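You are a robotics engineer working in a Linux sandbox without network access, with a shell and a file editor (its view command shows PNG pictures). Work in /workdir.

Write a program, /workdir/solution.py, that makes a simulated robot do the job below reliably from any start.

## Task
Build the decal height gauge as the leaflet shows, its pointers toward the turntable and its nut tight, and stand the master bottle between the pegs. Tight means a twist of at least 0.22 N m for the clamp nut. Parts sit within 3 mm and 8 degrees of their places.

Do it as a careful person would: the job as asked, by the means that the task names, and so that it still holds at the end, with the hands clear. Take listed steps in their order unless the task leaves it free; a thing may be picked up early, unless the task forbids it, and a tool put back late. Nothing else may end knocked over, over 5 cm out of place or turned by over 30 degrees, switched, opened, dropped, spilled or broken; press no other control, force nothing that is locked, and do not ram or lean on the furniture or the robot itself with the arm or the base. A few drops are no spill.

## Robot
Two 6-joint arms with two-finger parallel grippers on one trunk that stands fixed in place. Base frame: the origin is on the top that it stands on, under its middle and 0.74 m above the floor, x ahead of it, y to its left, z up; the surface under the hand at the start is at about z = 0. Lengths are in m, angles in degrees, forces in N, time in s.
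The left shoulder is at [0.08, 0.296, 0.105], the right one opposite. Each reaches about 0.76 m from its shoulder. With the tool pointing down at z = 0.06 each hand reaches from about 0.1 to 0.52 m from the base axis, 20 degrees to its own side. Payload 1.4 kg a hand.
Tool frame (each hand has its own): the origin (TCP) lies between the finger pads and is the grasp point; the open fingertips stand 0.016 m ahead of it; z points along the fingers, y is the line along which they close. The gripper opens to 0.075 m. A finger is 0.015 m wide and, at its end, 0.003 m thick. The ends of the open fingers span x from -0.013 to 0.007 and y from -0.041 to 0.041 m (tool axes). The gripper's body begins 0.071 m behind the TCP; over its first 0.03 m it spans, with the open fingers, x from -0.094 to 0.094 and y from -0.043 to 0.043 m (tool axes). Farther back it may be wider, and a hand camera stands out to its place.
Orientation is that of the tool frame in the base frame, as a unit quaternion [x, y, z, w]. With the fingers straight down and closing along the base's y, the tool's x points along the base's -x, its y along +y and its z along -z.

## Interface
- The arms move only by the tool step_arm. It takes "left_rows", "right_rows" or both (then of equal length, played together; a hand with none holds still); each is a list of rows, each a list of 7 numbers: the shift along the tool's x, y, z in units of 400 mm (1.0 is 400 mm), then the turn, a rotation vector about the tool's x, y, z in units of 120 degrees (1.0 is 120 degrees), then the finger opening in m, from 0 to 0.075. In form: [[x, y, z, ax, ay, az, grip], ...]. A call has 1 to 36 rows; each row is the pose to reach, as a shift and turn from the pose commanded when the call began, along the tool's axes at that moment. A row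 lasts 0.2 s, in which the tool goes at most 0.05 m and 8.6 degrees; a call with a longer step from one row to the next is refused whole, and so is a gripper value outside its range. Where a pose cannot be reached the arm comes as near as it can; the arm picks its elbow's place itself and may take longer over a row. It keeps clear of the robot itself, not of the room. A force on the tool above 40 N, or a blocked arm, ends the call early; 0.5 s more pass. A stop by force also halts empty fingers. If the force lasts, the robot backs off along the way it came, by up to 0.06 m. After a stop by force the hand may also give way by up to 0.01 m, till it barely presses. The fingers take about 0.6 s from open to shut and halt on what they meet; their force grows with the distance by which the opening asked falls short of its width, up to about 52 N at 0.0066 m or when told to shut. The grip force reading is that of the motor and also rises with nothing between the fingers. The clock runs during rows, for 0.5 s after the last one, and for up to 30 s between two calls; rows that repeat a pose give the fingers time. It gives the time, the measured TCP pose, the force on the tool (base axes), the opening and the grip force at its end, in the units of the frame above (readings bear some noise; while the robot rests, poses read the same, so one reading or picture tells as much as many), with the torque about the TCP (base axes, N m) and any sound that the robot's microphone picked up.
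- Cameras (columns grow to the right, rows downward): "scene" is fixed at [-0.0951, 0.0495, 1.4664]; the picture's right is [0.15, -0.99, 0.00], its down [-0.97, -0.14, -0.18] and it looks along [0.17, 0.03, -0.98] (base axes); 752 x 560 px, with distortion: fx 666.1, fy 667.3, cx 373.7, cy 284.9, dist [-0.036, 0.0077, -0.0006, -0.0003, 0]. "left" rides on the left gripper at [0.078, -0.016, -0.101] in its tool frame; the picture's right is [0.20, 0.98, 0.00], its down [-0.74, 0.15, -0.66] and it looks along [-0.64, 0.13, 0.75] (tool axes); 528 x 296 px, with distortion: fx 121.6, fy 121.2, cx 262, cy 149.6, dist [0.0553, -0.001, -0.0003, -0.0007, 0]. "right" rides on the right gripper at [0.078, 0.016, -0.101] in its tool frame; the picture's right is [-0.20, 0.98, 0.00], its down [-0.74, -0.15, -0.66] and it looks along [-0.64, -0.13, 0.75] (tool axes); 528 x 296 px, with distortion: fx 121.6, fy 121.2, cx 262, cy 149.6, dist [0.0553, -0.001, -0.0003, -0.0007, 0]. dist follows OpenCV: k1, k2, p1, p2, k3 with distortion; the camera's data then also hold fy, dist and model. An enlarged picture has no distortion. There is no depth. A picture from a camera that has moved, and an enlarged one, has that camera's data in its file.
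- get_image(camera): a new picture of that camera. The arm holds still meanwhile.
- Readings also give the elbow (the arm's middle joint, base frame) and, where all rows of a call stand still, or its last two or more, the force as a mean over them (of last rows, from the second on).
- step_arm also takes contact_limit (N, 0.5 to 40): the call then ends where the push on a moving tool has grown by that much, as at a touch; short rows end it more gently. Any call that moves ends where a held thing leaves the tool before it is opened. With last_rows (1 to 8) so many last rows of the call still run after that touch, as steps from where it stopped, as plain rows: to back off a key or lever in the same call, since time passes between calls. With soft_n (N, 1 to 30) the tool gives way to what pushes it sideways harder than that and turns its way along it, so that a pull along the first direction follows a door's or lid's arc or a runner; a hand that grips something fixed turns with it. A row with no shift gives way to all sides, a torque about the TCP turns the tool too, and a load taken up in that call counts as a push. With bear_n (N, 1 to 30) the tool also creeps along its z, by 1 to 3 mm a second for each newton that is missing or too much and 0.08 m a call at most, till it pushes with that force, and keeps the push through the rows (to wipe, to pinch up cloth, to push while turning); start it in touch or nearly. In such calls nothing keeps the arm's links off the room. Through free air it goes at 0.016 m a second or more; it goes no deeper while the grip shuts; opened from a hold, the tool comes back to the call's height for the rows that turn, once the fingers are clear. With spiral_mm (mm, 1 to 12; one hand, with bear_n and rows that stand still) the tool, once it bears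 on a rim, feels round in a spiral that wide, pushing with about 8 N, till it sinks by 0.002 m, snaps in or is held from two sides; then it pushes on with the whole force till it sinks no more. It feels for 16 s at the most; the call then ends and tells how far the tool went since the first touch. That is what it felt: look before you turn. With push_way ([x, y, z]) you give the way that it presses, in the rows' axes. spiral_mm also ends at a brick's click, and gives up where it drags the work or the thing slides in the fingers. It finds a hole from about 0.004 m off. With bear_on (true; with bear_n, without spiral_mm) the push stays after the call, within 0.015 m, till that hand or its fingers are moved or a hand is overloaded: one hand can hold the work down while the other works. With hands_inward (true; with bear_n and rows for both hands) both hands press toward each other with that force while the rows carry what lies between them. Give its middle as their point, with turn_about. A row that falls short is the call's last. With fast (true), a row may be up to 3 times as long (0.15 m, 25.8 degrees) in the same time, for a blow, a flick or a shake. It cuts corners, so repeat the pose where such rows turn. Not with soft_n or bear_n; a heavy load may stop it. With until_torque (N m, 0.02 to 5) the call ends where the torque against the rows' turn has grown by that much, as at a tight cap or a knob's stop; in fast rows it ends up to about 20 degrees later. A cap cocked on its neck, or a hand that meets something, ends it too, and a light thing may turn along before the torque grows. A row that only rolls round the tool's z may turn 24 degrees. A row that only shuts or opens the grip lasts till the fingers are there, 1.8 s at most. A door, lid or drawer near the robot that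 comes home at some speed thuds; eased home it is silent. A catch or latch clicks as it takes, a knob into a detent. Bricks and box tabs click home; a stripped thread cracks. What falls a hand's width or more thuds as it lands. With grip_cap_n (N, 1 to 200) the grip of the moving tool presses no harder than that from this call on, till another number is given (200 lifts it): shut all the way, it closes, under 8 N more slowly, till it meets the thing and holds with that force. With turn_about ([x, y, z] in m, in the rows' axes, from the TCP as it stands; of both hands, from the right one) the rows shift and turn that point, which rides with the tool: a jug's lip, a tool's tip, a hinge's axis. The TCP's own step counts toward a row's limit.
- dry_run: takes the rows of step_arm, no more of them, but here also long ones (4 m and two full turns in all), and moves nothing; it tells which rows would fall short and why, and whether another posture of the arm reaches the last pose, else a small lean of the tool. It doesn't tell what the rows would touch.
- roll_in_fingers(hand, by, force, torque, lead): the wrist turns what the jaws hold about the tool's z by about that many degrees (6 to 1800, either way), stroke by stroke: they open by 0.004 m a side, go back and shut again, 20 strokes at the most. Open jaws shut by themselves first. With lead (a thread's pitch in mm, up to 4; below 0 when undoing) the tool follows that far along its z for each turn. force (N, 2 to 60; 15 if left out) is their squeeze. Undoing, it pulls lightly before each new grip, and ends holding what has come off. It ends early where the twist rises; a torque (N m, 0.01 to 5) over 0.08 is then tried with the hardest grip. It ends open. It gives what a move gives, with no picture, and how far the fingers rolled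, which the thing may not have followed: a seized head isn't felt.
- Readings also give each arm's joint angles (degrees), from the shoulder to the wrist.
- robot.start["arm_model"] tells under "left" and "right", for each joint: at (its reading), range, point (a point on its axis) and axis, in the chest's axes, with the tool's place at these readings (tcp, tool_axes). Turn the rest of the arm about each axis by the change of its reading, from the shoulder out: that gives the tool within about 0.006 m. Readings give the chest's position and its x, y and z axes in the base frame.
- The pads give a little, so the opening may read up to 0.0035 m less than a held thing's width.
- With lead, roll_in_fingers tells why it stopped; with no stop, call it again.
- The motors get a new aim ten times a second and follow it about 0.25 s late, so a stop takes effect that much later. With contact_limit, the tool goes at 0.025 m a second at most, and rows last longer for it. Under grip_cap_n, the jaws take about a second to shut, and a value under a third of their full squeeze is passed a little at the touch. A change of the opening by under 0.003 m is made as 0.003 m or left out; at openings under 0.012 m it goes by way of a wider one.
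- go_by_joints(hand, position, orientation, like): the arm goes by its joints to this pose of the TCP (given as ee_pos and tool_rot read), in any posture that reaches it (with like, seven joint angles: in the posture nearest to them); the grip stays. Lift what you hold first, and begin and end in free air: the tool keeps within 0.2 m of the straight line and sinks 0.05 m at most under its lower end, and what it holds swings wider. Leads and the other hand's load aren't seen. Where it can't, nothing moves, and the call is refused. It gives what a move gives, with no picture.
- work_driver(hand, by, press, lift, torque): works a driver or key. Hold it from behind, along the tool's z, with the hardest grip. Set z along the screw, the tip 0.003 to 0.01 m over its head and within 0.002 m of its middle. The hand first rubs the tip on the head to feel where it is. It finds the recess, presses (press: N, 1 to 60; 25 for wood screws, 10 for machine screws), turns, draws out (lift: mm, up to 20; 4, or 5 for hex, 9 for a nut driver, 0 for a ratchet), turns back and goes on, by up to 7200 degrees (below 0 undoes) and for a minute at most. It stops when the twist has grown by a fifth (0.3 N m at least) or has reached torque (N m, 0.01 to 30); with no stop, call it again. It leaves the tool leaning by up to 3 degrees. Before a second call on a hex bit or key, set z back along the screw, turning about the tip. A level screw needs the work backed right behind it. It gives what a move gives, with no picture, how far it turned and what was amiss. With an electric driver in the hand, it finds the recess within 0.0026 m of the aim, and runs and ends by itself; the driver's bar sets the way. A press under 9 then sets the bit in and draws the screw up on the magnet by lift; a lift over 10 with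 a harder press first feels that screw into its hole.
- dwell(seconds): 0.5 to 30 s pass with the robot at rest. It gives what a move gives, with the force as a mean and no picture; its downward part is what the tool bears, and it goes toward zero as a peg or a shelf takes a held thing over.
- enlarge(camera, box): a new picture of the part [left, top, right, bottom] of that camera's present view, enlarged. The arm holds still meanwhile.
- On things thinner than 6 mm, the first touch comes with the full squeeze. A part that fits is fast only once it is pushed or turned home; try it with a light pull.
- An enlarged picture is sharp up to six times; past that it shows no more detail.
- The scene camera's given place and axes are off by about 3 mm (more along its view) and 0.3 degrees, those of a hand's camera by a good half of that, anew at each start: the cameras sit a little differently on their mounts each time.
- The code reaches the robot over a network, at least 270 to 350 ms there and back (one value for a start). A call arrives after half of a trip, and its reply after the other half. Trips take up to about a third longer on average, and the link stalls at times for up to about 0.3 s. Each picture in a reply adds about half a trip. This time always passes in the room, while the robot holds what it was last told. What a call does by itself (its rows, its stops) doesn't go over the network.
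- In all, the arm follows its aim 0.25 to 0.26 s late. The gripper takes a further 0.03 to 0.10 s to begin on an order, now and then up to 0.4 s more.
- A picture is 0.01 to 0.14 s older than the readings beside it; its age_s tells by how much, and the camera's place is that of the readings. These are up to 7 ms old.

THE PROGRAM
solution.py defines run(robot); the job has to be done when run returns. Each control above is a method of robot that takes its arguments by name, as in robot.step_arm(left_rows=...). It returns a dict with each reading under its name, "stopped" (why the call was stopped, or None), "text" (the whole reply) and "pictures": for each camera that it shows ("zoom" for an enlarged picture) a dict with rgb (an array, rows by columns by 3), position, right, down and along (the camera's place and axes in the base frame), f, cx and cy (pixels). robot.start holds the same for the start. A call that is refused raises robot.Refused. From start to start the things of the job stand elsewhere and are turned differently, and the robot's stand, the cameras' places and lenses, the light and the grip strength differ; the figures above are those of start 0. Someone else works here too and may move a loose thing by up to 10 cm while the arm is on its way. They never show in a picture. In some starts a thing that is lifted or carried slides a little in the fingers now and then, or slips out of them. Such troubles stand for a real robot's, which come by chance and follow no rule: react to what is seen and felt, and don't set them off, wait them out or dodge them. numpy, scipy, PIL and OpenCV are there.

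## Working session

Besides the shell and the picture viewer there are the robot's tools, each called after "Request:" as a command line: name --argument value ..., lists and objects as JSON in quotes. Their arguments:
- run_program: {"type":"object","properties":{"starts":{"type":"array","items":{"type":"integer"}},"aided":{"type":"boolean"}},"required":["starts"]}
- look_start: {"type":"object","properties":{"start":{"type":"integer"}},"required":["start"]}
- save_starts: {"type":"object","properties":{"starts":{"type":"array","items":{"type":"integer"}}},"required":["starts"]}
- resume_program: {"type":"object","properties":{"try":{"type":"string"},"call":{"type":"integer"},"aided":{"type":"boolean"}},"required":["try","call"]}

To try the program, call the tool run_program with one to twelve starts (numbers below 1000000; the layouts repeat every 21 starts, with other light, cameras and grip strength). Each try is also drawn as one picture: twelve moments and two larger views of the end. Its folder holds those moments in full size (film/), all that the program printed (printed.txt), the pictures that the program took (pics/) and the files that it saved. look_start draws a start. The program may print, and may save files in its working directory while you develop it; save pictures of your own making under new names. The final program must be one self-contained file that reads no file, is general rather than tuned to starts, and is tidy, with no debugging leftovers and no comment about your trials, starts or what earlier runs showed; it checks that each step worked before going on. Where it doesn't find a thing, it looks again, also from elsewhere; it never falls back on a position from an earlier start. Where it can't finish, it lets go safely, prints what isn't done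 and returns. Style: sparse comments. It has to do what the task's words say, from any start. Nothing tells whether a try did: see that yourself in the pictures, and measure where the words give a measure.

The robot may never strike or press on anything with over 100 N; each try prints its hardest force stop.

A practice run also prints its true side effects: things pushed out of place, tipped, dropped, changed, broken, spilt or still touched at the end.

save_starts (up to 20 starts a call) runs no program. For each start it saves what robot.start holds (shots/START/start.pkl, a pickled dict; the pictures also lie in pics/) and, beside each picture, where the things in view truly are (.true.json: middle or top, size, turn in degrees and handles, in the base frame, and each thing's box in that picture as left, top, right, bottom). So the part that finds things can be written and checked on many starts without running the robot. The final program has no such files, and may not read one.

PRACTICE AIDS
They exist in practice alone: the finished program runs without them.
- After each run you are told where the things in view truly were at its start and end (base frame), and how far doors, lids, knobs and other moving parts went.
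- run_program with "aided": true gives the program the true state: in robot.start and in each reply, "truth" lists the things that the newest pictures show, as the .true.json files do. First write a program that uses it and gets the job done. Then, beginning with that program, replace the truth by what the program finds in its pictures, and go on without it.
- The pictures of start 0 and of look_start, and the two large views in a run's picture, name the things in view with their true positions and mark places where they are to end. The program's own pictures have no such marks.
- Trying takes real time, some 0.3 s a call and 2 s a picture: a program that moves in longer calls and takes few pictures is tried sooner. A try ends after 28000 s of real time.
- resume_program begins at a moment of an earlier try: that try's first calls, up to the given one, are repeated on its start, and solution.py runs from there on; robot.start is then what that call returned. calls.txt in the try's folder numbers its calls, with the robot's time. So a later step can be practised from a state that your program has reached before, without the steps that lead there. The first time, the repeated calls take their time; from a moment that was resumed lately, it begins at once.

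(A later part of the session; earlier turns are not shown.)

```bash
cd /workdir; cat src/d_model.py; cat src/f_arm.py
```

```text
from c_vision import *
# ---
# What is believed about the robot and the things. One Kalman filter holds small corrections to all of it.
# Each locate() gives a pose in the base frame and the matrix that turns the corrections into its motion.

class Belief:
    SIZE = 260

    def __init__(self):
        self.x, self.P, self.used = np.zeros(self.SIZE), np.zeros((self.SIZE, self.SIZE)), 0

    def add(self, sigma):
        part = slice(self.used, self.used + len(sigma))
        self.used = part.stop
        self.fade(part, sigma, 0)
        return part

    def fade(self, part, sigma, keep):
        self.x[part] *= keep
        self.P[part] *= keep
        self.P[:, part] *= keep
        self.P[part, part] += (1 - keep ** 2) * np.diag(np.square(sigma))

    def loosen(self, part, sigma):
        self.P[part, part] += np.diag(np.square(sigma))

    def update(self, A, C, found):
        """Takes in a fit of the motion A x, whose covariance before it, with noise, was C."""
        PA = self.P @ A.T
        gain = PA @ np.linalg.inv(np.eye(6) + found.information @ C)
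        self.x += gain @ found.pull
        self.P -= gain @ found.information @ PA.T
        self.P = (self.P + self.P.T) / 2


class Frame:
    """A pose within a parent frame, with a correction about a pivot along the parent's axes."""

    def __init__(self, belief, parent, T, sigma):
        self.belief, self.part = belief, belief.add(sigma)
        self.attach(parent, T, sigma)

    def attach(self, parent, T, sigma, pivot=None):
        self.parent, self.pivot = parent, pose(p=T[:3, 3] if pivot is None else pivot)
        self.rest = inv(self.pivot) @ T
        self.belief.fade(self.part, sigma, 0)

    @property
    def local(self):
        return self.pivot @ twist(self.belief.x[self.part]) @ self.rest

    @property
    def pose(self):
        return self.parent.pose @ self.local if self.parent else self.local

    def locate(self):
        T, S = self.parent.locate() if self.parent else (np.eye(4), np.zeros((6, Belief.SIZE)))
        S[:, self.part] = screw(T @ self.pivot @ pose(p=self.belief.x[self.part][:3]))
        return T @ self.local, S


class Thing(Frame):
    def __init__(self, belief, name, kind):
        super().__init__(belief, None, np.eye(4), np.zeros(6))
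        self.name, self.kind = name, KINDS[kind]
        self.known = self.placed = False
        self.misses, self.play, self.vague = 0, np.zeros(6), 4 * MM * (name == 'leaflet')
        self.refuted, self.witness = [], None  # Where it proved an illusion; the one place from which it was dimly seen.
        self.trace = None  # Where it was lost.

    def loosen(self, sigma):
        self.belief.loosen(self.part, sigma)

    @property
    def middle(self):
        return apply(self.pose, self.kind.shape.middle)


class Camera(Frame):
    def __init__(self, belief, name, parent, picture, tool, sigma):
        U, _, V = np.linalg.svd(np.array([picture['right'], picture['down'], picture['along']], float).T)
        super().__init__(belief, parent, inv(tool) @ pose(U @ V, picture['position']), sigma)
        self.name, self.size = name, np.array(picture['rgb'].shape[1::-1])
        self.focal = np.array([picture['f'], picture.get('fy', picture['f'])])
        self.centre, self.lens = np.array([picture['cx'], picture['cy']]), picture.get('dist', (0, 0))
        self.bench = None

    def box(self, point, zoom):
        """The part of the picture, enlarged by zoom, that has the point as near its middle as may be."""
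        X = apply(inv(self.pose), point)
        x = X[:2] / max(X[2], 0.3 * norm(X))
        uv = x * (1 + self.lens[0] * (x @ x) + self.lens[1] * (x @ x) ** 2) * self.focal + self.centre
        half = self.size / zoom / 2
        uv = np.clip(uv, half, self.size - half)
        return [*(uv - half), *(uv + half)]


def row_of_balls(link, a, b, radius, count):
    return [(link, *p, radius) for p in np.linspace(a, b, count)]


def arm_balls(side):
    """Balls that fill the arm, but for its fingers: link, centre and radius."""
    lens = (87, -19 * side, -112)
    balls = [(0, 0, 0, -75, 46), (0, 20, 0, -12, 56)] + row_of_balls(1, (0, 0, 45), (0, 0, 225), 44, 6)
    balls += [(2, 0, 0, 0, 58), (2, 25, 0, 55, 56)] + row_of_balls(2, (70, 0, 60), (210, 0, 60), 42, 5)
    balls += [(3, 0, 0, 0, 46), (3, 38, 0, 40, 40), (3, 74, 0, 62, 45), (5, -85, 0, -95, 22), (5, *lens, 16.5)]
    balls += row_of_balls(4, (-12, 0, 0), (66, 0, 0), 33, 4) + row_of_balls(5, (-8, 0, -123), lens, 8, 9)[:-1]
    for y in (-34, -17, 0, 17, 34):
        balls += row_of_balls(5, (-86, y, -71), (-1, y, -71), 14, 6)
    return np.array(balls)


def finger_points():
    corners = FINGER_RINGS[:, [0, 1, 2, 3, 0]]
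    points = []
    for z in (14.8, 11, 7, 2, -4, -11, -19, -28, -38, -49, -60):
        ring_ = np.array([[np.interp(z, FINGER[:, 0], corners[:, i, k]) for k in range(3)] for i in range(5)])
        for a, b in zip(ring_, ring_[1:]):
            points += list(np.linspace(a, b, int(norm(b - a) / (6 + (16 - z) / 5)) + 1, endpoint=False))
    return (np.array(points) + [0.6, 0, 1]) * MM


FINGER_POINTS = finger_points()
POST = np.array(row_of_balls(0, (0, 0, 110), (-157, 0, 547), 27, 16) + [(0, -150, 0, 610, 45), (0, -120, 0, 680, 85),
                                                                        (0, 0, 0, 70, 50), (0, 0, 0, 20, 58)])[:, 1:] * MM


class ArmModel:
    """An arm as it truly stands: its readings, corrected for its mounting, joint offsets, play and sag."""
    ZEROS = np.array([0.6, 1.1, 1.1, 2.3, 1.7, 2.5]) * DEG
    DRIFT = np.array([0.1, 0.1, 0.12, 0.15, 0.15, 0.2]) * DEG

    def __init__(self, belief, hand, start):
        self.belief, self.hand, self.side = belief, hand, SIDE[hand]
        self.low = np.array([-159 - 12.5 * self.side, -86, -86, -86, -80, -116]) * DEG
        self.high = np.array([159 - 12.5 * self.side, 116, 83, 86.3, 80, 116]) * DEG
        self.origin = shift(0.06, 0.3 * self.side, 0.105)
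        self.root = Frame(belief, None, self.origin, spread((8, 6, 4), (0.6, 1.0, 0.6)))
        self.zeros = belief.add(self.ZEROS)
        self.backlash = belief.add(np.array([0.15, 0.1, 0.1, 0.15, 0.2, 0.3]) * DEG)
        self.sag = belief.add(np.array([0, 0.1, 0.15, 0.4, 0.5, 0]) * DEG)
        self.drift = belief.add(self.DRIFT)
        self.q, self.lean, self.payload, self.cached = self.joints_of(start), np.zeros(6), 0.0, None
        self.gap = start[hand + '_finger_gap']
        self.camera = Camera(belief, hand, self, start['pictures'][hand], self.read_pose(start),
                             spread((1.7, 1.7, 3), 0.17))
        self.fingers = Frame(belief, self, np.eye(4), spread((0.4, 0.15, 0.4), 0.2))
        balls = arm_balls(self.side)
        self.ball_links, self.ball_places, self.radii = balls[:, 0].astype(int), balls[:, 1:4] * MM, balls[:, 4] * MM

    def read_pose(self, reply):
        return pose(from_quaternion(reply[self.hand + '_tool_rot']), reply[self.hand + '_ee_pos'])

    def joints_of(self, reply):
        """The joint angles that best agree with all that a reply tells of the arm."""
        r, s = reply[self.hand + '_joint angles'], self.side
        q = np.array([-s * r[0], r[1], r[3] - 90, r[4], s * (r[5] - 90), -s * r[6]]) * DEG
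        frames, T = self.origin @ links(q), self.read_pose(reply)
        J, elbow = jacobian(frames, frames[5, :3, 3]), jacobian(frames, frames[2, :3, 3])[:3] * [1, 1, 0, 0, 0, 0]
        miss = np.concatenate([T[:3, 3] - frames[5, :3, 3], rotvec(T[:3, :3] @ frames[5, :3, :3].T),
                               reply[self.hand + '_elbow'] - frames[2, :3, 3], np.zeros(6)])
        weight = 1 / np.repeat([1e-4, 1e-3, 1.5e-4, 8e-4], [3, 3, 3, 6])
        return q + np.linalg.lstsq(np.vstack([J, elbow, np.eye(6)]) * weight[:, None], miss * weight, rcond=None)[0]

    def kept(self, q):
        return 0.97 * math.exp(-norm(q - self.q) / (25 * DEG))

    def take_reading(self, reply):
        q = self.joints_of(reply)
        if norm(q - self.q) > 0.1 * DEG:
            self.belief.fade(self.drift, self.DRIFT, self.kept(q))
        self.q, self.gap = q, reply[self.hand + '_finger_gap']

    def loads(self, q):
        """The moments of the arm's weight about its joints."""
        frames = links(q)
        centres = frames[2, :3, 3], frames[3, :3, 3], apply(frames[5], (-0.04, 0, -0.11)), frames[5, :3, 3]
        return sum(-weight * jacobian(frames, centre)[2] * (np.arange(6) <= last) for centre, weight, last
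                   in zip(centres, (10, 7, 10, self.payload), (1, 2, 5, 5)))

    def offsets(self, q, lean, kept=1.0):
        x = self.belief.x
        return x[self.zeros] + x[self.backlash] * lean + x[self.sag] * self.loads(q) + x[self.drift] * kept

    @property
    def frames(self):
        key = self.q.tobytes(), self.lean.tobytes(), self.belief.x.tobytes()
        if self.cached is None or self.cached[0] != key:
            self.cached = key, self.root.pose @ links(self.q + self.offsets(self.q, self.lean)), self.loads(self.q)
        return self.cached[1]

    @property
    def pose(self):
        return self.frames[5]

    def locate(self):
        S, J = self.root.locate()[1], jacobian(self.frames, np.zeros(3))
        S[:, self.zeros] = S[:, self.drift] = J
        S[:, self.backlash], S[:, self.sag] = J * self.lean, J * self.cached[2]
        return self.pose, S

    def balls(self, frames):
        T = frames[..., self.ball_links, :3, :]
        return (T[..., :3] @ self.ball_places[..., None])[..., 0] + T[..., 3]

    def finger_poses(self):
        return [(FINGERS[side], self.fingers.pose @ shift(y=side * self.gap / 2)) for side in (1, -1)]
from e_sight import *
# ---
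OPEN = 0.075
PAD = np.array([-0.002, 0, 0.008])  # Where the pads hold a part, in the tool's frame.
# The robot keeps clear of itself by rough shapes: balls under a forearm and about a hand, and boxes for a hand.
KEEL = np.array([(80, 0, 20, 55), (160, 0, 40, 52)]) * MM
FIST = np.array([(-40, 0, -60, 75), (0, 0, -20, 55)]) * MM
MITTEN = np.array([box(-8, -1, -43, 43, -100, 4), box(-85, 1, -56, 56, -74, -55), box(63, 90, -27, -10, -113, -107)]) * MM
MOUNTS = np.array([(77, side * 300 + y, 44, 31) for side in (1, -1) for y in range(-87, 88, 29)]) * MM
FEET = np.array([box(-10, 95, y - 88, y + 88, 0, 57) for y in (300, -300)] + [drum(54, 0, 46), drum(44, 0, 104)]) * ([MM] * 6 + [1])


def between(A, B, shares):
    turn = rotvec(B[:3, :3] @ A[:3, :3].T)
    return np.array([pose(rot(turn * s) @ A[:3, :3], A[:3, 3] + (B[:3, 3] - A[:3, 3]) * s) for s in shares])


def effort(path):
    """For each step of a joint path, the share of a row that it takes."""
    T = links(path)[:, 5]
    turn = np.arccos(np.clip(((T[1:, :3, :3] * T[:-1, :3, :3]).sum((1, 2)) - 1) / 2, -1, 1))
    return np.max([norm(np.diff(T[:, :3, 3], axis=0)) / 0.04, turn / (7 * DEG),
                   np.abs(np.diff(path, axis=0)).max(1) / (8 * DEG)], 0)


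def paced(path, pace=1.0):
    """Rows along a joint path that start and stop gently."""
    done = np.concatenate([[0], np.cumsum(effort(path) + 1e-9)]) / pace
    count = math.ceil(done[-1] + 1.8)
    speed = np.minimum(np.minimum(np.arange(1, count + 1), np.arange(count, 0, -1)) / 2.8, 1)
    return np.stack([np.interp(np.cumsum(speed) / speed.sum() * done[-1], done, joint) for joint in path.T], 1)


class Arm(ArmModel):
    """Moves an arm. Its joints stick, so fine moves shake their aims by about as much as they lag."""
    SHAKE = np.array([1, 1, -1, 1, -1, 1])
    STIFFNESS = np.array([80, 80, 65, 10, 10, 10])

    def __init__(self, belief, hand, robot):
        super().__init__(belief, hand, robot.start)
        self.robot, self.other, self.reply = robot, None, robot.start
        self.aim, self.droop, self.sure = self.q.copy(), np.array([0, 0.2, 0.2, 0, 0, 0]) * DEG, False
        self.grip, self.load, self.span = OPEN, None, 0.0
        self.parked, self.exit, self.shunned = False, None, []

    @property
    def angles(self):
        return self.q + self.offsets(self.q, self.lean)

    def slack(self, q):
        """How far the joints lag behind their aims; they stick the harder the more they carry."""
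        return ([0.3, 0.35, 0.3, 0.7, 0.7, 0.75] + np.abs(self.loads(q)) * [0, 0.12, 0.13, 0.15, 0.15, 0]) * DEG

    def give(self, q):
        """How far the joints yield to each newton that the fingers carry."""
        frames = links(q)
        return -jacobian(frames, apply(frames[5], PAD))[2] / self.STIFFNESS

    @property
    def resting(self):
        """The readings at which the present aim would leave the arm if nothing held it back."""
        return self.aim + self.droop + self.payload * self.give(self.q)

    @property
    def goal(self):
        return self.resting + self.offsets(self.resting, 0)

    @property
    def aimed_pose(self):
        return self.root.pose @ links(self.goal)[5]

    @property
    def holds(self):
        """Whether the jaws stand at the width that they should have met."""
        leeway = max(2.5 * MM, self.span / 8)
        return -min(leeway + 2 * MM, self.span / 2) < self.gap - self.span < leeway

    def hull(self, frames):
        """Balls that the other arm keeps clear of, from the mount to the hand: centres and radii."""
        big = self.radii > 0.015
        centres = np.concatenate([self.balls(frames)[..., big, :], apply(frames[..., 2, :, :], KEEL[:, :3]),
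                                  apply(frames[..., 5, :, :], FIST[:, :3])], -2)
        return centres, np.concatenate([self.radii[big], KEEL[:, 3], FIST[:, 3]])

    def solve(self, T):
        return solve_joints(inv(self.root.pose) @ T)

    def leeway(self, angles):
        """How far the nearest joint is from its end; below zero where out of reach."""
        q = angles - self.belief.x[self.zeros]
        return np.nan_to_num(np.minimum(q - self.low, self.high - q).min(-1), nan=-1)

    def aims_for(self, path):
        return path - self.droop - [self.offsets(q, 0) + self.payload * self.give(q) for q in path - self.belief.x[self.zeros]]

    def hear(self, reply):
        for arm in self, self.other:
            arm.take_reading(reply)
            arm.reply, arm.lean = reply, np.clip((arm.resting - arm.q) / arm.slack(arm.q), -1, 1)

    def play(self, aims, grip=None, **options):
        """Runs through joint aims, a row each; False if the robot cut that short."""
        if norm(np.clip(self.aim, self.low, self.high) - self.aim) > DEG:
            self.take_aim()
        aims, self.parked = np.clip(aims, self.low, self.high), False
        self.grip = self.grip if grip is None else float(np.clip(grip, 0, OPEN))
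        steps = np.ceil(effort(np.vstack([self.aim, aims])) / 1.2 + 1e-6).astype(int)
        aims = np.vstack([np.linspace(b, a, n, endpoint=False)[::-1] for a, b, n in zip([self.aim, *aims], aims, steps)])
        for part in np.array_split(aims, math.ceil(len(aims) / 36)):
            rows = [[*(T[:3, 3] / 0.4).tolist(), *(rotvec(T[:3, :3]) / (120 * DEG)).tolist(), self.grip]
                    for T in inv(links(self.aim)[5]) @ links(part)[:, 5]]
            self.aim = part[-1]
            self.hear(self.robot.step_arm(**{self.hand + '_rows': rows}, **options))
            if self.reply['stopped'] or 'out of reach' in self.reply['text']:
                for arm in self, self.other:
                    arm.aim, arm.sure = arm.q.copy(), False
                return False
        return True

    def take_aim(self):
        """In free air: tells the robot the aim outright, as rows only add to the aim that it has."""
        q, s = np.clip(self.aim, self.low + DEG, self.high - DEG), self.side
        T = self.origin @ links(q)[5]
        like = np.array([-s * q[0], q[1], 0, q[2] + 90 * DEG, q[3], s * q[4] + 90 * DEG, -s * q[5]]) / DEG
        try:
            reply = self.robot.go_by_joints(hand=self.hand, position=T[:3, 3].tolist(), like=like.tolist(),
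                                            orientation=Rotation.from_matrix(T[:3, :3]).as_quat().tolist())
        except self.robot.Refused:
            return
        self.aim, self.sure = q, True
        self.hear(reply)

    def leading(self, path):
        """Aims for the steps of a path, each joint's as far ahead as that joint lags."""
        steps = np.diff(path, axis=0)
        ways = np.clip(steps / (norm(steps)[:, None] + 1e-9) / 0.06, -1, 1)
        return self.aims_for(path[1:]) + 0.8 * ways * [self.slack(q) for q in path[1:]]

    def follow(self, legs, grip=None, pace=1.0, **options):
        path = np.vstack([legs[0][0], *(paced(leg, pace) for leg in legs)])
        aims = self.leading(path)
        return self.play(np.vstack([aims, aims[-1], self.aims_for(path[-1:])]), grip, **options)

    def line(self, T, count):
        """Joint angles along the straight way of the tool from its aim to a pose."""
        path = self.solve(between(self.aimed_pose, T, np.arange(count + 1) / count))
        if self.leeway(path[1:]).min() < -1.5 * DEG:
            raise Trouble(f'the {self.hand} hand cannot reach that far')
        return path

    def slide(self, path, calm=8, least=0.55):
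        """Follows a path a row a step with shaking aims, then lets the shaking die away."""
        aims = self.aims_for(path)
        size = np.concatenate([np.full(len(aims), 1.2), np.linspace(1.5, least, calm)])
        signs = np.where(np.arange(len(size))[::-1] // 2 % 2, -1, 1)
        aims = np.vstack([aims, np.repeat(aims[-1:], calm + 1, 0)])
        return self.play(aims + np.append(size * signs, 0)[:, None] * self.slack(self.q) * self.SHAKE)

    def glide(self, T, speed=0.035, free=True, fine=False):
        """Takes the tool straight to a pose; in free air it learns how far the joints rest off their aims."""
        here = self.aimed_pose
        rows = max(norm(T[:3, 3] - here[:3, 3]) / (0.2 * speed), norm(rotvec(T[:3, :3] @ here[:3, :3].T)) / (4 * DEG))
        done = self.slide(self.line(T, math.ceil(rows + 0.01))[1:], *((30, 0.25) if fine else (14 if free else 10, 0.55)))
        if done and free:
            if self.load:
                give, doubt = self.give(self.q), 0.05 + 0.3 * self.load.kind.weight
                more = give @ (self.q - self.resting) / (give @ give + (0.2 * DEG / doubt) ** 2)
                self.payload = max(self.payload + more, 0.5 * self.load.kind.weight - 0.2)
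            if (np.abs(self.q - self.resting) < 1.3 * self.slack(self.q)).all():
                self.droop += 0.3 * (self.q - self.resting)
        return done

    def sweep(self, path, grip=None, **options):
        """Sets the grip, then follows a path a row a step."""
        return self.play(np.vstack([self.aim, self.leading(path)]), grip, **options)

    def set_grip(self, width, **options):
        return self.play([self.aim] * 2, width, **options)
```

```bash
cd /workdir; cat src/g_room.py; cat src/h_plan.py
```

```text
from f_arm import *
# ---
class Room:
    """All that one arm must keep clear of."""
    MARGIN = 0.018

    def __init__(self, sight, arm, ceiling=0.0, alone=False, without=()):
        self.arm, self.ceiling, self.dice = arm, ceiling, sight.dice
        self.things = [(thing, thing.pose, thing.middle) for thing in sight.known() if thing not in (arm.load, *without)]
        self.walls = inv(sight.plate.pose)
        self.other = np.column_stack(arm.other.hull(arm.other.frames))[:3 if alone else None]
        self.balls = np.vstack([POST[:-2], self.other])
        self.margins = np.where(arm.ball_links == 5, 3 * MM, 9 * MM)

    def to_things(self, points, radii, lowered=0.0):
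        least = np.minimum(points[..., 2] - radii - self.ceiling + lowered, 0.06)
        seen = apply(self.walls, points)
        least = np.minimum(least, np.minimum(BENCH[1, 0] - seen[..., 0], seen[..., 1] - BENCH[0, 1]) - radii - 0.006)
        radii = np.broadcast_to(radii, least.shape)
        flat, low, high = points.reshape(-1, 3), points.min((0, 1)) - 0.1, points.max((0, 1)) + 0.1
        for thing, T, middle in self.things:
            size = thing.kind.shape.radius
            if (middle > low - size).all() and (middle < high + size).all():
                near = (np.square(flat - middle).sum(1).reshape(least.shape) < np.square(radii + size + 0.03))
                gaps = clearance(points[near], T, thing.kind.solids) - radii[near] - thing.vague
                least[near] = np.minimum(least[near], gaps)
        return least.min(1)

    @staticmethod
    def to_balls(points, radii, centres, sizes):
        square = np.square(points).sum(-1)[..., None] + np.square(centres).sum(-1)[..., None, :]
        square -= 2 * points @ np.swapaxes(centres, -1, -2)
        return (np.sqrt(np.maximum(square, 0)) - sizes - radii[:, None]).min((1, 2))

    def apart(self, frames, balls):
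        """The room between some balls and the arm above its mount."""
        centres, radii = self.arm.hull(frames)
        return self.to_balls(centres[:, 3:-2], radii[3:-2], balls[:, :3], balls[:, 3])

    def gaps(self, angles, gap, load=None, coarse=False):
        """For each posture the least room about the arm, its fingers at that gap and the points that they hold."""
        arm, link = self.arm, self.arm.ball_links
        frames = arm.root.pose @ links(angles)
        balls, radii = arm.balls(frames), arm.radii + self.margins
        finger = FINGER_POINTS[::3 if coarse else 1] + np.broadcast_to(gap, len(angles))[:, None, None] * EY / 2
        held = [] if load is None else [np.broadcast_to(load, (len(angles), *load.shape))]
        tips = apply(frames[:, 5], np.hstack([finger, finger * [1, -1, 1], *held]))
        high = balls[:, link > 1], radii[link > 1]
        hand = np.hstack([balls[:, link > 3], tips[:, ::5]]), np.append(radii[link > 3], 0 * tips[0, ::5, 0] + 0.008)
        upper = balls[:, link == 1], radii[link == 1], self.ceiling
        return np.min([self.to_things(*high), self.to_things(*upper), self.to_things(tips, 0.0),
                       (clearance(balls[:, link == 5], np.eye(4), FEET[:2]) - arm.radii[link == 5]).min(1),
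                       (clearance(hand[0], np.eye(4), FEET[2:]) - hand[1]).min(1) + 0.003,
                       self.to_balls(*high, POST[:-2, :3], POST[:-2, 3]), self.apart(frames, self.other),
                       self.to_balls(*hand, self.balls[:, :3], self.balls[:, 3]) + 0.003,
                       self.to_balls(*hand, balls[:, link < 2], arm.radii[link < 2]) + 0.008,
                       self.to_balls(hand[0][:, 4:], hand[1][4:], balls[:, link == 2], arm.radii[link == 2]) + 0.02,
                       # At a straight elbow, or with the wrist over the shoulder, the robot may change its posture.
                       0.25 * (angles[:, 2] + 72 * DEG), norm(frames[:, 4, :2, 3] - frames[:, 0, :2, 3]) - 0.07], 0)

    def to_body(self, angles):
        """The room between hand and body as the robot itself reckons it; it refuses postures with none."""
        arm, body, own = self.arm, np.vstack([POST, MOUNTS, self.other]), self.arm.ball_links < 2
        frames, mitten = arm.origin @ links(angles - arm.belief.x[arm.zeros]), MITTEN * [1, arm.side, 1, 1, 1, 1, 1]
        return np.minimum((clearance(body[:, :3], frames[:, 5], mitten) - body[:, 3]).min(1),
                          (clearance(arm.balls(frames)[:, own], frames[:, 5], mitten) - arm.radii[own] - 0.003).min(1))

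    def unease(self, angles):
        """The cost of postures: near their joints' ends, stretched, near the robot's body, or like ones that failed."""
        swing, elbow, yaw, roll = np.abs(angles[:, 0]), angles[:, 2], np.abs(angles[:, 4]), np.abs(angles[:, 5])
        room = self.to_body(angles) / MM
        return (0.15 * np.maximum(0, 10 - self.arm.leeway(angles) / DEG) + np.maximum(0, 2.6 - room / 7) ** 2
                + 0.08 * np.maximum(0, 35 - room) + 0.5 * yaw + 0.25 * roll + 3 * np.minimum(elbow + 0.2, 0) ** 2
                + np.maximum(swing - 1.7, 0) + sum(2.5 * np.exp(-norm(angles - failed) / 0.4) for failed in self.arm.shunned))

    def path(self, start, end, gap):
        """Corners of a free way between two postures, or None."""
        arm, dice = self.arm, self.dice
        load = arm.load and apply(inv(arm.pose) @ arm.load.pose, arm.load.kind.shape.skin[::1 if arm.load.kind.height > 0.1 else 4])
        ends = np.array([start, end])
        tight, weights = self.gaps(ends, gap, load, True) - 0.002, np.array([0.35, 0.4, 0.35, 0.22, 0.17, 0.08])
        close, widening = self.to_body(ends) - 0.002, 0.12
        if tight[1] < -0.007 - self.ceiling:
            return None

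        def far(a, b):
            return norm((a - b) * weights)

        def free_part(a, b):
            """The postures on the straight way from a to b, up to the first that is too tight."""
            way = np.linspace(a, b, int(far(a, b) / 0.012) + 2)
            for first in range(1, len(way), 12):
                part = way[first:first + 12]
                more = widening * far(part[:, None], ends)
                blocked = self.gaps(part, gap, load, True) < np.minimum((tight + more).min(1), self.MARGIN)
                blocked |= self.to_body(part) < np.minimum((close + more).min(1), 0.025)
                if blocked.any():
                    return way[:first + blocked.argmax()]
            return way

        def free(a, b):
            return np.allclose(free_part(a, b)[-1], b)

        def grow(tree, aim):
            branch = tree[far(np.array([way[-1] for way in tree]), aim).argmin()]
            way = free_part(branch[-1], aim)
            if len(way) > 2 or np.allclose(way[-1], aim):
                tree += [branch + [posture] for posture in way[:0:-8][::-1]]
                return tree[-1]
            return None

        def raised(angles, by):
            T = shift(z=by) @ links(angles)[5]
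            for lean in np.arange(0, 70, 5) * DEG:
                higher = solve_joints(pose(rot(-lean * turns(2, angles[0])[:, 1]) @ T[:3, :3], T[:3, 3]))
                if arm.leeway(higher) > 2 * DEG:
                    return higher
            return angles

        def shortened(way):
            short = [way[0]]
            while len(way) > 1:
                way = way[next((k for k in range(len(way) - 1, 1, -1) if free(way[0], way[k])), 1):]
                short.append(way[0])
            return short

        if free(start, end):
            return [start, end]
        heights = links(ends)[:, 5, 2, 3] + arm.origin[2, 3]
        for level in (0.09, 0.13, 0.18, 0.25, 0.32, 0.4, 0.48):
            way = [start, *(raised(a, max(level - z, 0.02)) for a, z in zip(ends, heights)), end]
            if all(free(a, b) for a, b in zip(way, way[1:])):
                return shortened(way)
        trees = [[start]], [[end]]
        for (tree, angles), by in itertools.product(zip(trees, ends), (0.03, 0.07, 0.12, 0.2, 0.3)):
            grow(tree, raised(angles, by))
        for k in range(5000):
            own, other, widening = trees[k % 2], trees[1 - k % 2], 0.12 if k < 2500 else 0.04
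            near = own[dice.integers(len(own))][-1] if k % 3 else start + (end - start) * dice.uniform()
            aim = near + dice.normal(0, dice.uniform(0.2, 1.0), 6) * [0.6, 0.3, 0.8, 1, 1, 1]
            aim = np.clip(aim, arm.low + 5 * DEG, arm.high - 5 * DEG)
            branch = grow(own, aim)
            meeting = branch and grow(other, branch[-1])
            if meeting and np.allclose(meeting[-1], branch[-1]):
                return shortened((branch + meeting[-2::-1])[::-1 if k % 2 else 1])
        return None


class Station:
    """Where a part rests, on what, how far it must rise to come free, and whether it is threaded on the column."""

    def __init__(self, local, parent=None, depth=0.0, threaded=False):
        self.local, self.parent, self.depth, self.threaded = local, parent, depth, threaded

    def at(self, height):
        return (self.parent.pose if self.parent else np.eye(4)) @ shift(z=height) @ self.local

    def height_of(self, T):
        return float((self.at(1) - self.at(0))[:3, 3] @ (T - self.at(0))[:3, 3])
from g_room import *
# ---
# Choosing how to take a part. A stance gives the tool in the part's frame, how far short of its station it must let
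# go, how far it rises from there, and the slant at which it comes to a part that the closing jaws will turn.

Stance = namedtuple('Stance', 'cost tool short rise slant opening angles', defaults=[None] * 5)
Move = namedtuple('Move', 'cost arm grip pick place station')
Pull = namedtuple('Pull', 'cost arm tool way angles')
NO_MOVE = Move(math.inf, *[None] * 5)
TILTS = np.array([-132, -126, -110, -90, -70, -57, -43, -32, -24, -12, 0, 10, 20, 28, 35, 42, 45, 47, 51, 54, 57, 61, 66, 78, 90, 102, 114, 122]) * DEG
SPARE = 0.005  # Between an open finger and its part.
FINGER_END = (FINGER_RINGS[:, :2].reshape(-1, 3) + [0.6, 0, 1]) * MM - PAD
FINGERTIP = np.array([0, 0, 0.0158])


def cheapest(moves):
    return min(moves, key=lambda move: move.cost, default=NO_MOVE)


def stands(T):
    return T[2, 2] > 0.9


def copies(kind, T, tool):
    """The turns about its axis that leave a part alike; of a lying round one, those that keep the jaws level."""
    if kind.folds or abs(T[2, 2]) > 0.9:
        return spin(np.arange(kind.folds or 24) * 2 * math.pi / (kind.folds or 24))
    return spin(math.atan2(T[2, 1], T[2, 0]) - math.atan2(tool[1, 1], tool[0, 1]) + np.array([1, -1]) * math.pi / 2)


def grasps(kind, T):
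    """Poses of the tool in the frame of a part that rests as at T, but for the part's symmetry; by grip and tilt."""
    found, up = {}, T[2, :3]
    for hold in kind.grips:
        for tilt in TILTS:
            height = max(hold.z, kind.floor + 2 * MM - (FINGER_END @ aimed(0, tilt)[2, :3]).min())
            if height > kind.height + 4.5 * MM:
                if stands(T):
                    continue
                height = hold.z
            tool = spin(hold.heading) @ shift(hold.ahead, 0, height) @ aimed(0, tilt) @ shift(*-PAD)
            if not stands(T):
                tools = [tool for tool in copies(kind, T, tool) @ tool if abs((T @ tool)[2, 1]) < 0.1]
                if not tools:
                    continue
                tool = min(tools, key=lambda tool: (T @ tool)[2, 2])
                sunk = T[2, 3] + (kind.shape.a @ up).min() + 2 * MM - apply(T @ tool, FINGER_END + PAD)[:, 2].min()
                tool = shift(*up * max(sunk, 0)) @ tool
            found[hold, tilt] = tool
    return found


def slants(kind, rest, T, width):
    """Turns of the tool: about its fingers for a slim round part that stands, else about the upright."""
    if kind.folds or not stands(rest):
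        return [T[2, :3] * angle * DEG for angle in (-28, -14, 14, 28)]
    return [EZ * angle * DEG for angle in (-33, -20, 20, 33) if width * abs(angle) < 0.55 and T[2, 0] < -0.7]


def stances(room, kind, stations, tools, slanted=False, uneven=0.1):
    """For each station, and each grasp that works there, the best way to hold the tool."""
    arm, rows, best = room.arm, [], [{} for _ in stations]
    for n, station in enumerate(stations):
        rest = station.at(0)
        top, middle = apply(rest, kind.shape.a)[:, 2].max(), apply(rest, kind.shape.middle)
        for (hold, tilt), base in tools.items():
            for tool in copies(kind, rest, base) @ base:
                T, short = rest @ tool, 0.0
                if abs(T[2, 1]) > uneven or T[2, 2] > 0.1:
                    continue
                if station.threaded and T[2, 2] < -0.45:
                    palm = apply(tool, (0, 0, -0.059))
                    headroom = palm[2] + (palm[:2] @ tool[:2, 2] + 0.004 * abs(T[2, 0])) / T[2, 2] - 0.008
                    short = max(0.0, station.depth - headroom)
                rise = max(station.depth + 0.02, top + 0.012 - T[2, 3] - ((FINGER_END + PAD) @ T[2, :3]).min())
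                lever = norm((T[:3, :3] @ PAD + T[:3, 3] - middle)[:2])
                cost = short / 0.03 + 1.2 * (T[2, 0] + 0.15) ** 2 + 1.5 * hold.awkward + 400 * lever ** 2
                cost += 0.4 * kind.weight * (1 - T[2, 2] ** 2)
                for turn in [0 * EZ] + (slants(kind, rest, T, hold.width) if slanted else []):
                    slant = shift(*PAD) @ pose(rot(turn)) @ shift(*-PAD) if turn.any() else np.eye(4)
                    opening = hold.width + 2 * SPARE + 0.022 * norm(turn)
                    rows.append((n, (hold, tilt), T @ slant, Stance(cost + 7 * norm(turn), tool, short, rise, slant, opening)))
    if not rows:
        return best
    heights = np.array([np.linspace(row[3].short, row[3].rise, 3) for row in rows])
    angles = arm.solve(shift(z=heights) @ np.array([row[2] for row in rows])[:, None])
    ok = np.flatnonzero((arm.leeway(angles).min(1) > 2.5 * DEG) & (np.abs(angles[:, :, 4]) < 70 * DEG).all(1))
    for part in np.array_split(ok, len(ok) // 100 + 1) if len(ok) else ():
        postures = angles[part].reshape(-1, 6)
        gaps = room.gaps(postures, np.repeat([rows[i][3].opening for i in part], 3)).reshape(-1, 3).min(1)
        costs = room.unease(postures).reshape(-1, 3).max(1) + 0.7 * np.maximum(0, 2 - gaps / MM)
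        for i, cost in zip(part[gaps > 0.6 * MM], costs[gaps > 0.6 * MM]):
            n, key, T, stance = rows[i]
            stance = stance._replace(cost=stance.cost + cost, angles=angles[i, 0])
            best[n][key] = cheapest([stance, best[n].get(key, stance)])
    return best


def best_move(arm, picks, places, station):
    return cheapest(Move(picks[key].cost + places[key].cost, arm, key[0], picks[key], places[key], station) for key in places)


def free_stations(sight, room, thing, rest, aside=False):
    """Free places on the bench for a part, in several turns: where both arms reach, or out of their ways."""
    kind, dice = thing.kind, np.random.default_rng(2)
    points = ground((0.25, 0), (0.4, 0.8), 0.03, 0.03).reshape(-1, 3)
    points = points[sight.on_bench(points, 0.06)]
    roots = np.array([arm.origin[:3, 3] for arm in sight.arms])
    reach = norm((points[:, None] - roots)[..., :2])
    rank = reach.max(1) + dice.uniform(0, 0.15, len(points))
    if aside:
        goals = [other.middle for other in sight.known() if other is sight.plate or other.name in ORDER and other is not thing]
        ways = np.vstack([np.linspace(root, goal, 15) for root in roots for goal in goals if norm(goal - root) < 0.76])
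        rank = -np.minimum(norm((points[:, None] - ways)[..., :2]).min(1), 0.2) + dice.uniform(0, 0.03, len(points))
    handy = (reach.min(1) > 0.2) & (reach.min(1) < 0.55) & (norm(points[:, :2]) > 0.14)
    points = points[handy][np.argsort(rank[handy])]
    stations, centred = [], shift(*-apply(rest, kind.shape.middle) * [1, 1, 0]) @ rest
    folds = kind.folds if stands(rest) else 1
    yaws = np.arange(0, 360 / folds, 30) * DEG if folds else [0.0]
    for yaw in yaws:
        T = shift(points[:, 0], points[:, 1]) @ spin(yaw) @ centred
        outline = apply(T, kind.shape.skin[::8]) * [1, 1, 0] + [0, 0, 0.006]
        free = (room.to_things(outline, 0.0, 1.0) > 0.02) & sight.on_bench(outline, 0.03).all(1)
        stations += [Station(U) for U in T[free][:max(5, 24 // len(yaws))]]
    return stations


class Planner:
    """Plans for one part, as if certain others were out of the way."""

    def __init__(self, sight, thing, source, without=()):
        self.sight, self.thing, self.source = sight, thing, source
        self.tools = grasps(thing.kind, source.at(0))
        self.rooms = [Room(sight, arm, alone=True, without=without) for arm in sight.arms]
        self.rooms_after = [Room(sight, arm, alone=True, without=(thing, *without)) for arm in sight.arms]

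    def picks(self, slanted):
        found = [stances(room, self.thing.kind, [self.source], self.tools, slanted)[0] for room in self.rooms]
        return [{key: stance for key, stance in picks.items() if not stance.short} for picks in found]

    def moves(self, picks, stations, tools):
        """For each station the best move that starts with one of each arm's picks."""
        places = [stances(room, self.thing.kind, stations, {key: tools[key] for key in pick})
                  for room, pick in zip(self.rooms_after, picks)]
        return [cheapest(best_move(arm, pick, place[n], station) for arm, pick, place in zip(self.sight.arms, picks, places))
                for n, station in enumerate(stations)]

    def move_toward(self, target, slanted):
        """A move to the target, or to a free place from which the part can get there."""
        kind, picks = self.thing.kind, self.picks(slanted)
        best = self.moves(picks, [target], self.tools)[0]
        for rest in kind.rests[:1 if stands(self.source.at(0)) else 2]:
            if best.cost > 8 and any(picks):
                stations, tools = free_stations(self.sight, self.rooms_after[0], self.thing, rest), grasps(kind, rest)
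                ends = [stances(room, kind, [target], tools)[0] for room in self.rooms_after]
                for first, second in zip(self.moves(picks, stations, self.tools), self.moves(ends, stations, tools)):
                    best = cheapest([best, first._replace(cost=first.cost + second.cost + 2)])
        return best

    def move_aside(self):
        stations = free_stations(self.sight, self.rooms_after[0], self.thing, np.eye(4), True)
        moves = self.moves(self.picks(False), stations, self.tools)
        return cheapest(move._replace(cost=move.cost + 0.1 * n) for n, move in enumerate(moves))

    def cramp(self, room, outlines):
        """How hard a part with each of these outlines is to get at: far out, or close to things or to the robot."""
        reach = np.min([norm((outlines.mean(1) - arm.origin[:3, 3])[:, :2]) for arm in self.sight.arms], 0)
        free = np.minimum(room.to_things(outlines, 0.0, 1.0), clearance(outlines, np.eye(4), FEET).min(1) - 0.04)
        return 40 * np.maximum(reach - 0.42, 0) + 70 * np.maximum(0.03 - free, 0)

    def pulls(self, room):
        """Ways to shift a part with the shut fingertips: in its hole if it is flat, else from behind it."""
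        arm, kind, rest = room.arm, self.thing.kind, self.source.at(0)
        outline, out = apply(rest, kind.shape.skin[::4]) + [0, 0, 0.004], rest[:2, 3] - arm.origin[:2, 3]
        bearing, flat = math.atan2(out[1], out[0]), stands(rest) and kind.height < 1.3 * kind.grips[0].width
        tilt, heading, roll = np.reshape(np.meshgrid((10, 25, 35, 42, 48, 53, 57), (0, -15, 15, -30, 30, -70, 70), (-90, 0, 90)), (3, -1))
        tools = aimed(bearing + heading * DEG, tilt * DEG) @ spin(roll * DEG) @ shift(*-FINGERTIP)
        fingers = apply(tools, np.vstack([FINGER_POINTS, FINGER_POINTS * [1, -1, 1]]))
        ways = np.vstack([turns(2, bearing + np.arange(16) * math.pi / 8)[..., 0] * length for length in (0.1, 0.065, 0.03)])
        gains, found = self.cramp(room, outline[None]) - self.cramp(room, outline + ways[:, None]), []
        need = min(room.to_things(outline[None], 0.0, 1.0)[0] - MM, 2 * MM)
        for gain, way in zip(np.sort(gains)[::-1], ways[np.argsort(gains)[::-1]]):
            steps = np.vstack([0.025 * EZ, np.linspace(0 * way, way, 5), way + 0.025 * EZ])
            swept = outline + steps[2:6, None]
            if len(found) > 5 or room.to_things(swept, 0.0, 1.0).min() < need or not self.sight.on_bench(swept, 0.01).all():
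                continue
            spots, ahead = apply(rest, (0, 0, kind.height - 4 * MM)), way / norm(way)
            if not flat:
                spots = np.append(apply(rest, kind.shape.middle)[:2], apply(rest, kind.shape.a)[:, 2].min() + 7 * MM)
                front = np.where(fingers[..., 2] + spots[2] < outline[:, 2].max(), fingers @ ahead, 0).max(1)
                spots = spots - np.outer(front + ((spots - outline) @ ahead).max() + 4 * MM, ahead)
            T = pose(p=spots) @ tools
            angles = arm.solve(pose(p=steps) @ T[:, None])
            fit = np.flatnonzero(arm.leeway(angles).min(1) > 2.5 * DEG)
            if len(fit):
                fit = fit[room.gaps(angles[fit].reshape(-1, 6), 0.0, None, True).reshape(-1, 7).min(1) > 1.5 * MM]
            if len(fit):
                costs = room.unease(angles[fit].reshape(-1, 6)).reshape(-1, 7).max(1) + tilt[fit] / 20
                k, cost = fit[costs.argmin()], costs.min() + 12 - gain + 15 * (gain < 1) + 4 * (not flat)
                found.append(Pull(cost, arm, shift(*-rest[:3, 3]) @ T[k], way, angles[k, 1]))
        return found

    def plan(self, target):
        """The next step that brings the part nearer to its target."""
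        best = self.move_toward(target, False)
        if best.cost > 10 and not self.source.depth:
            best = cheapest([best, self.move_toward(target, True)])
        if best.cost > 14 and not self.source.depth:
            best = cheapest([best, *(pull for room in self.rooms_after for pull in self.pulls(room))])
        return best
```

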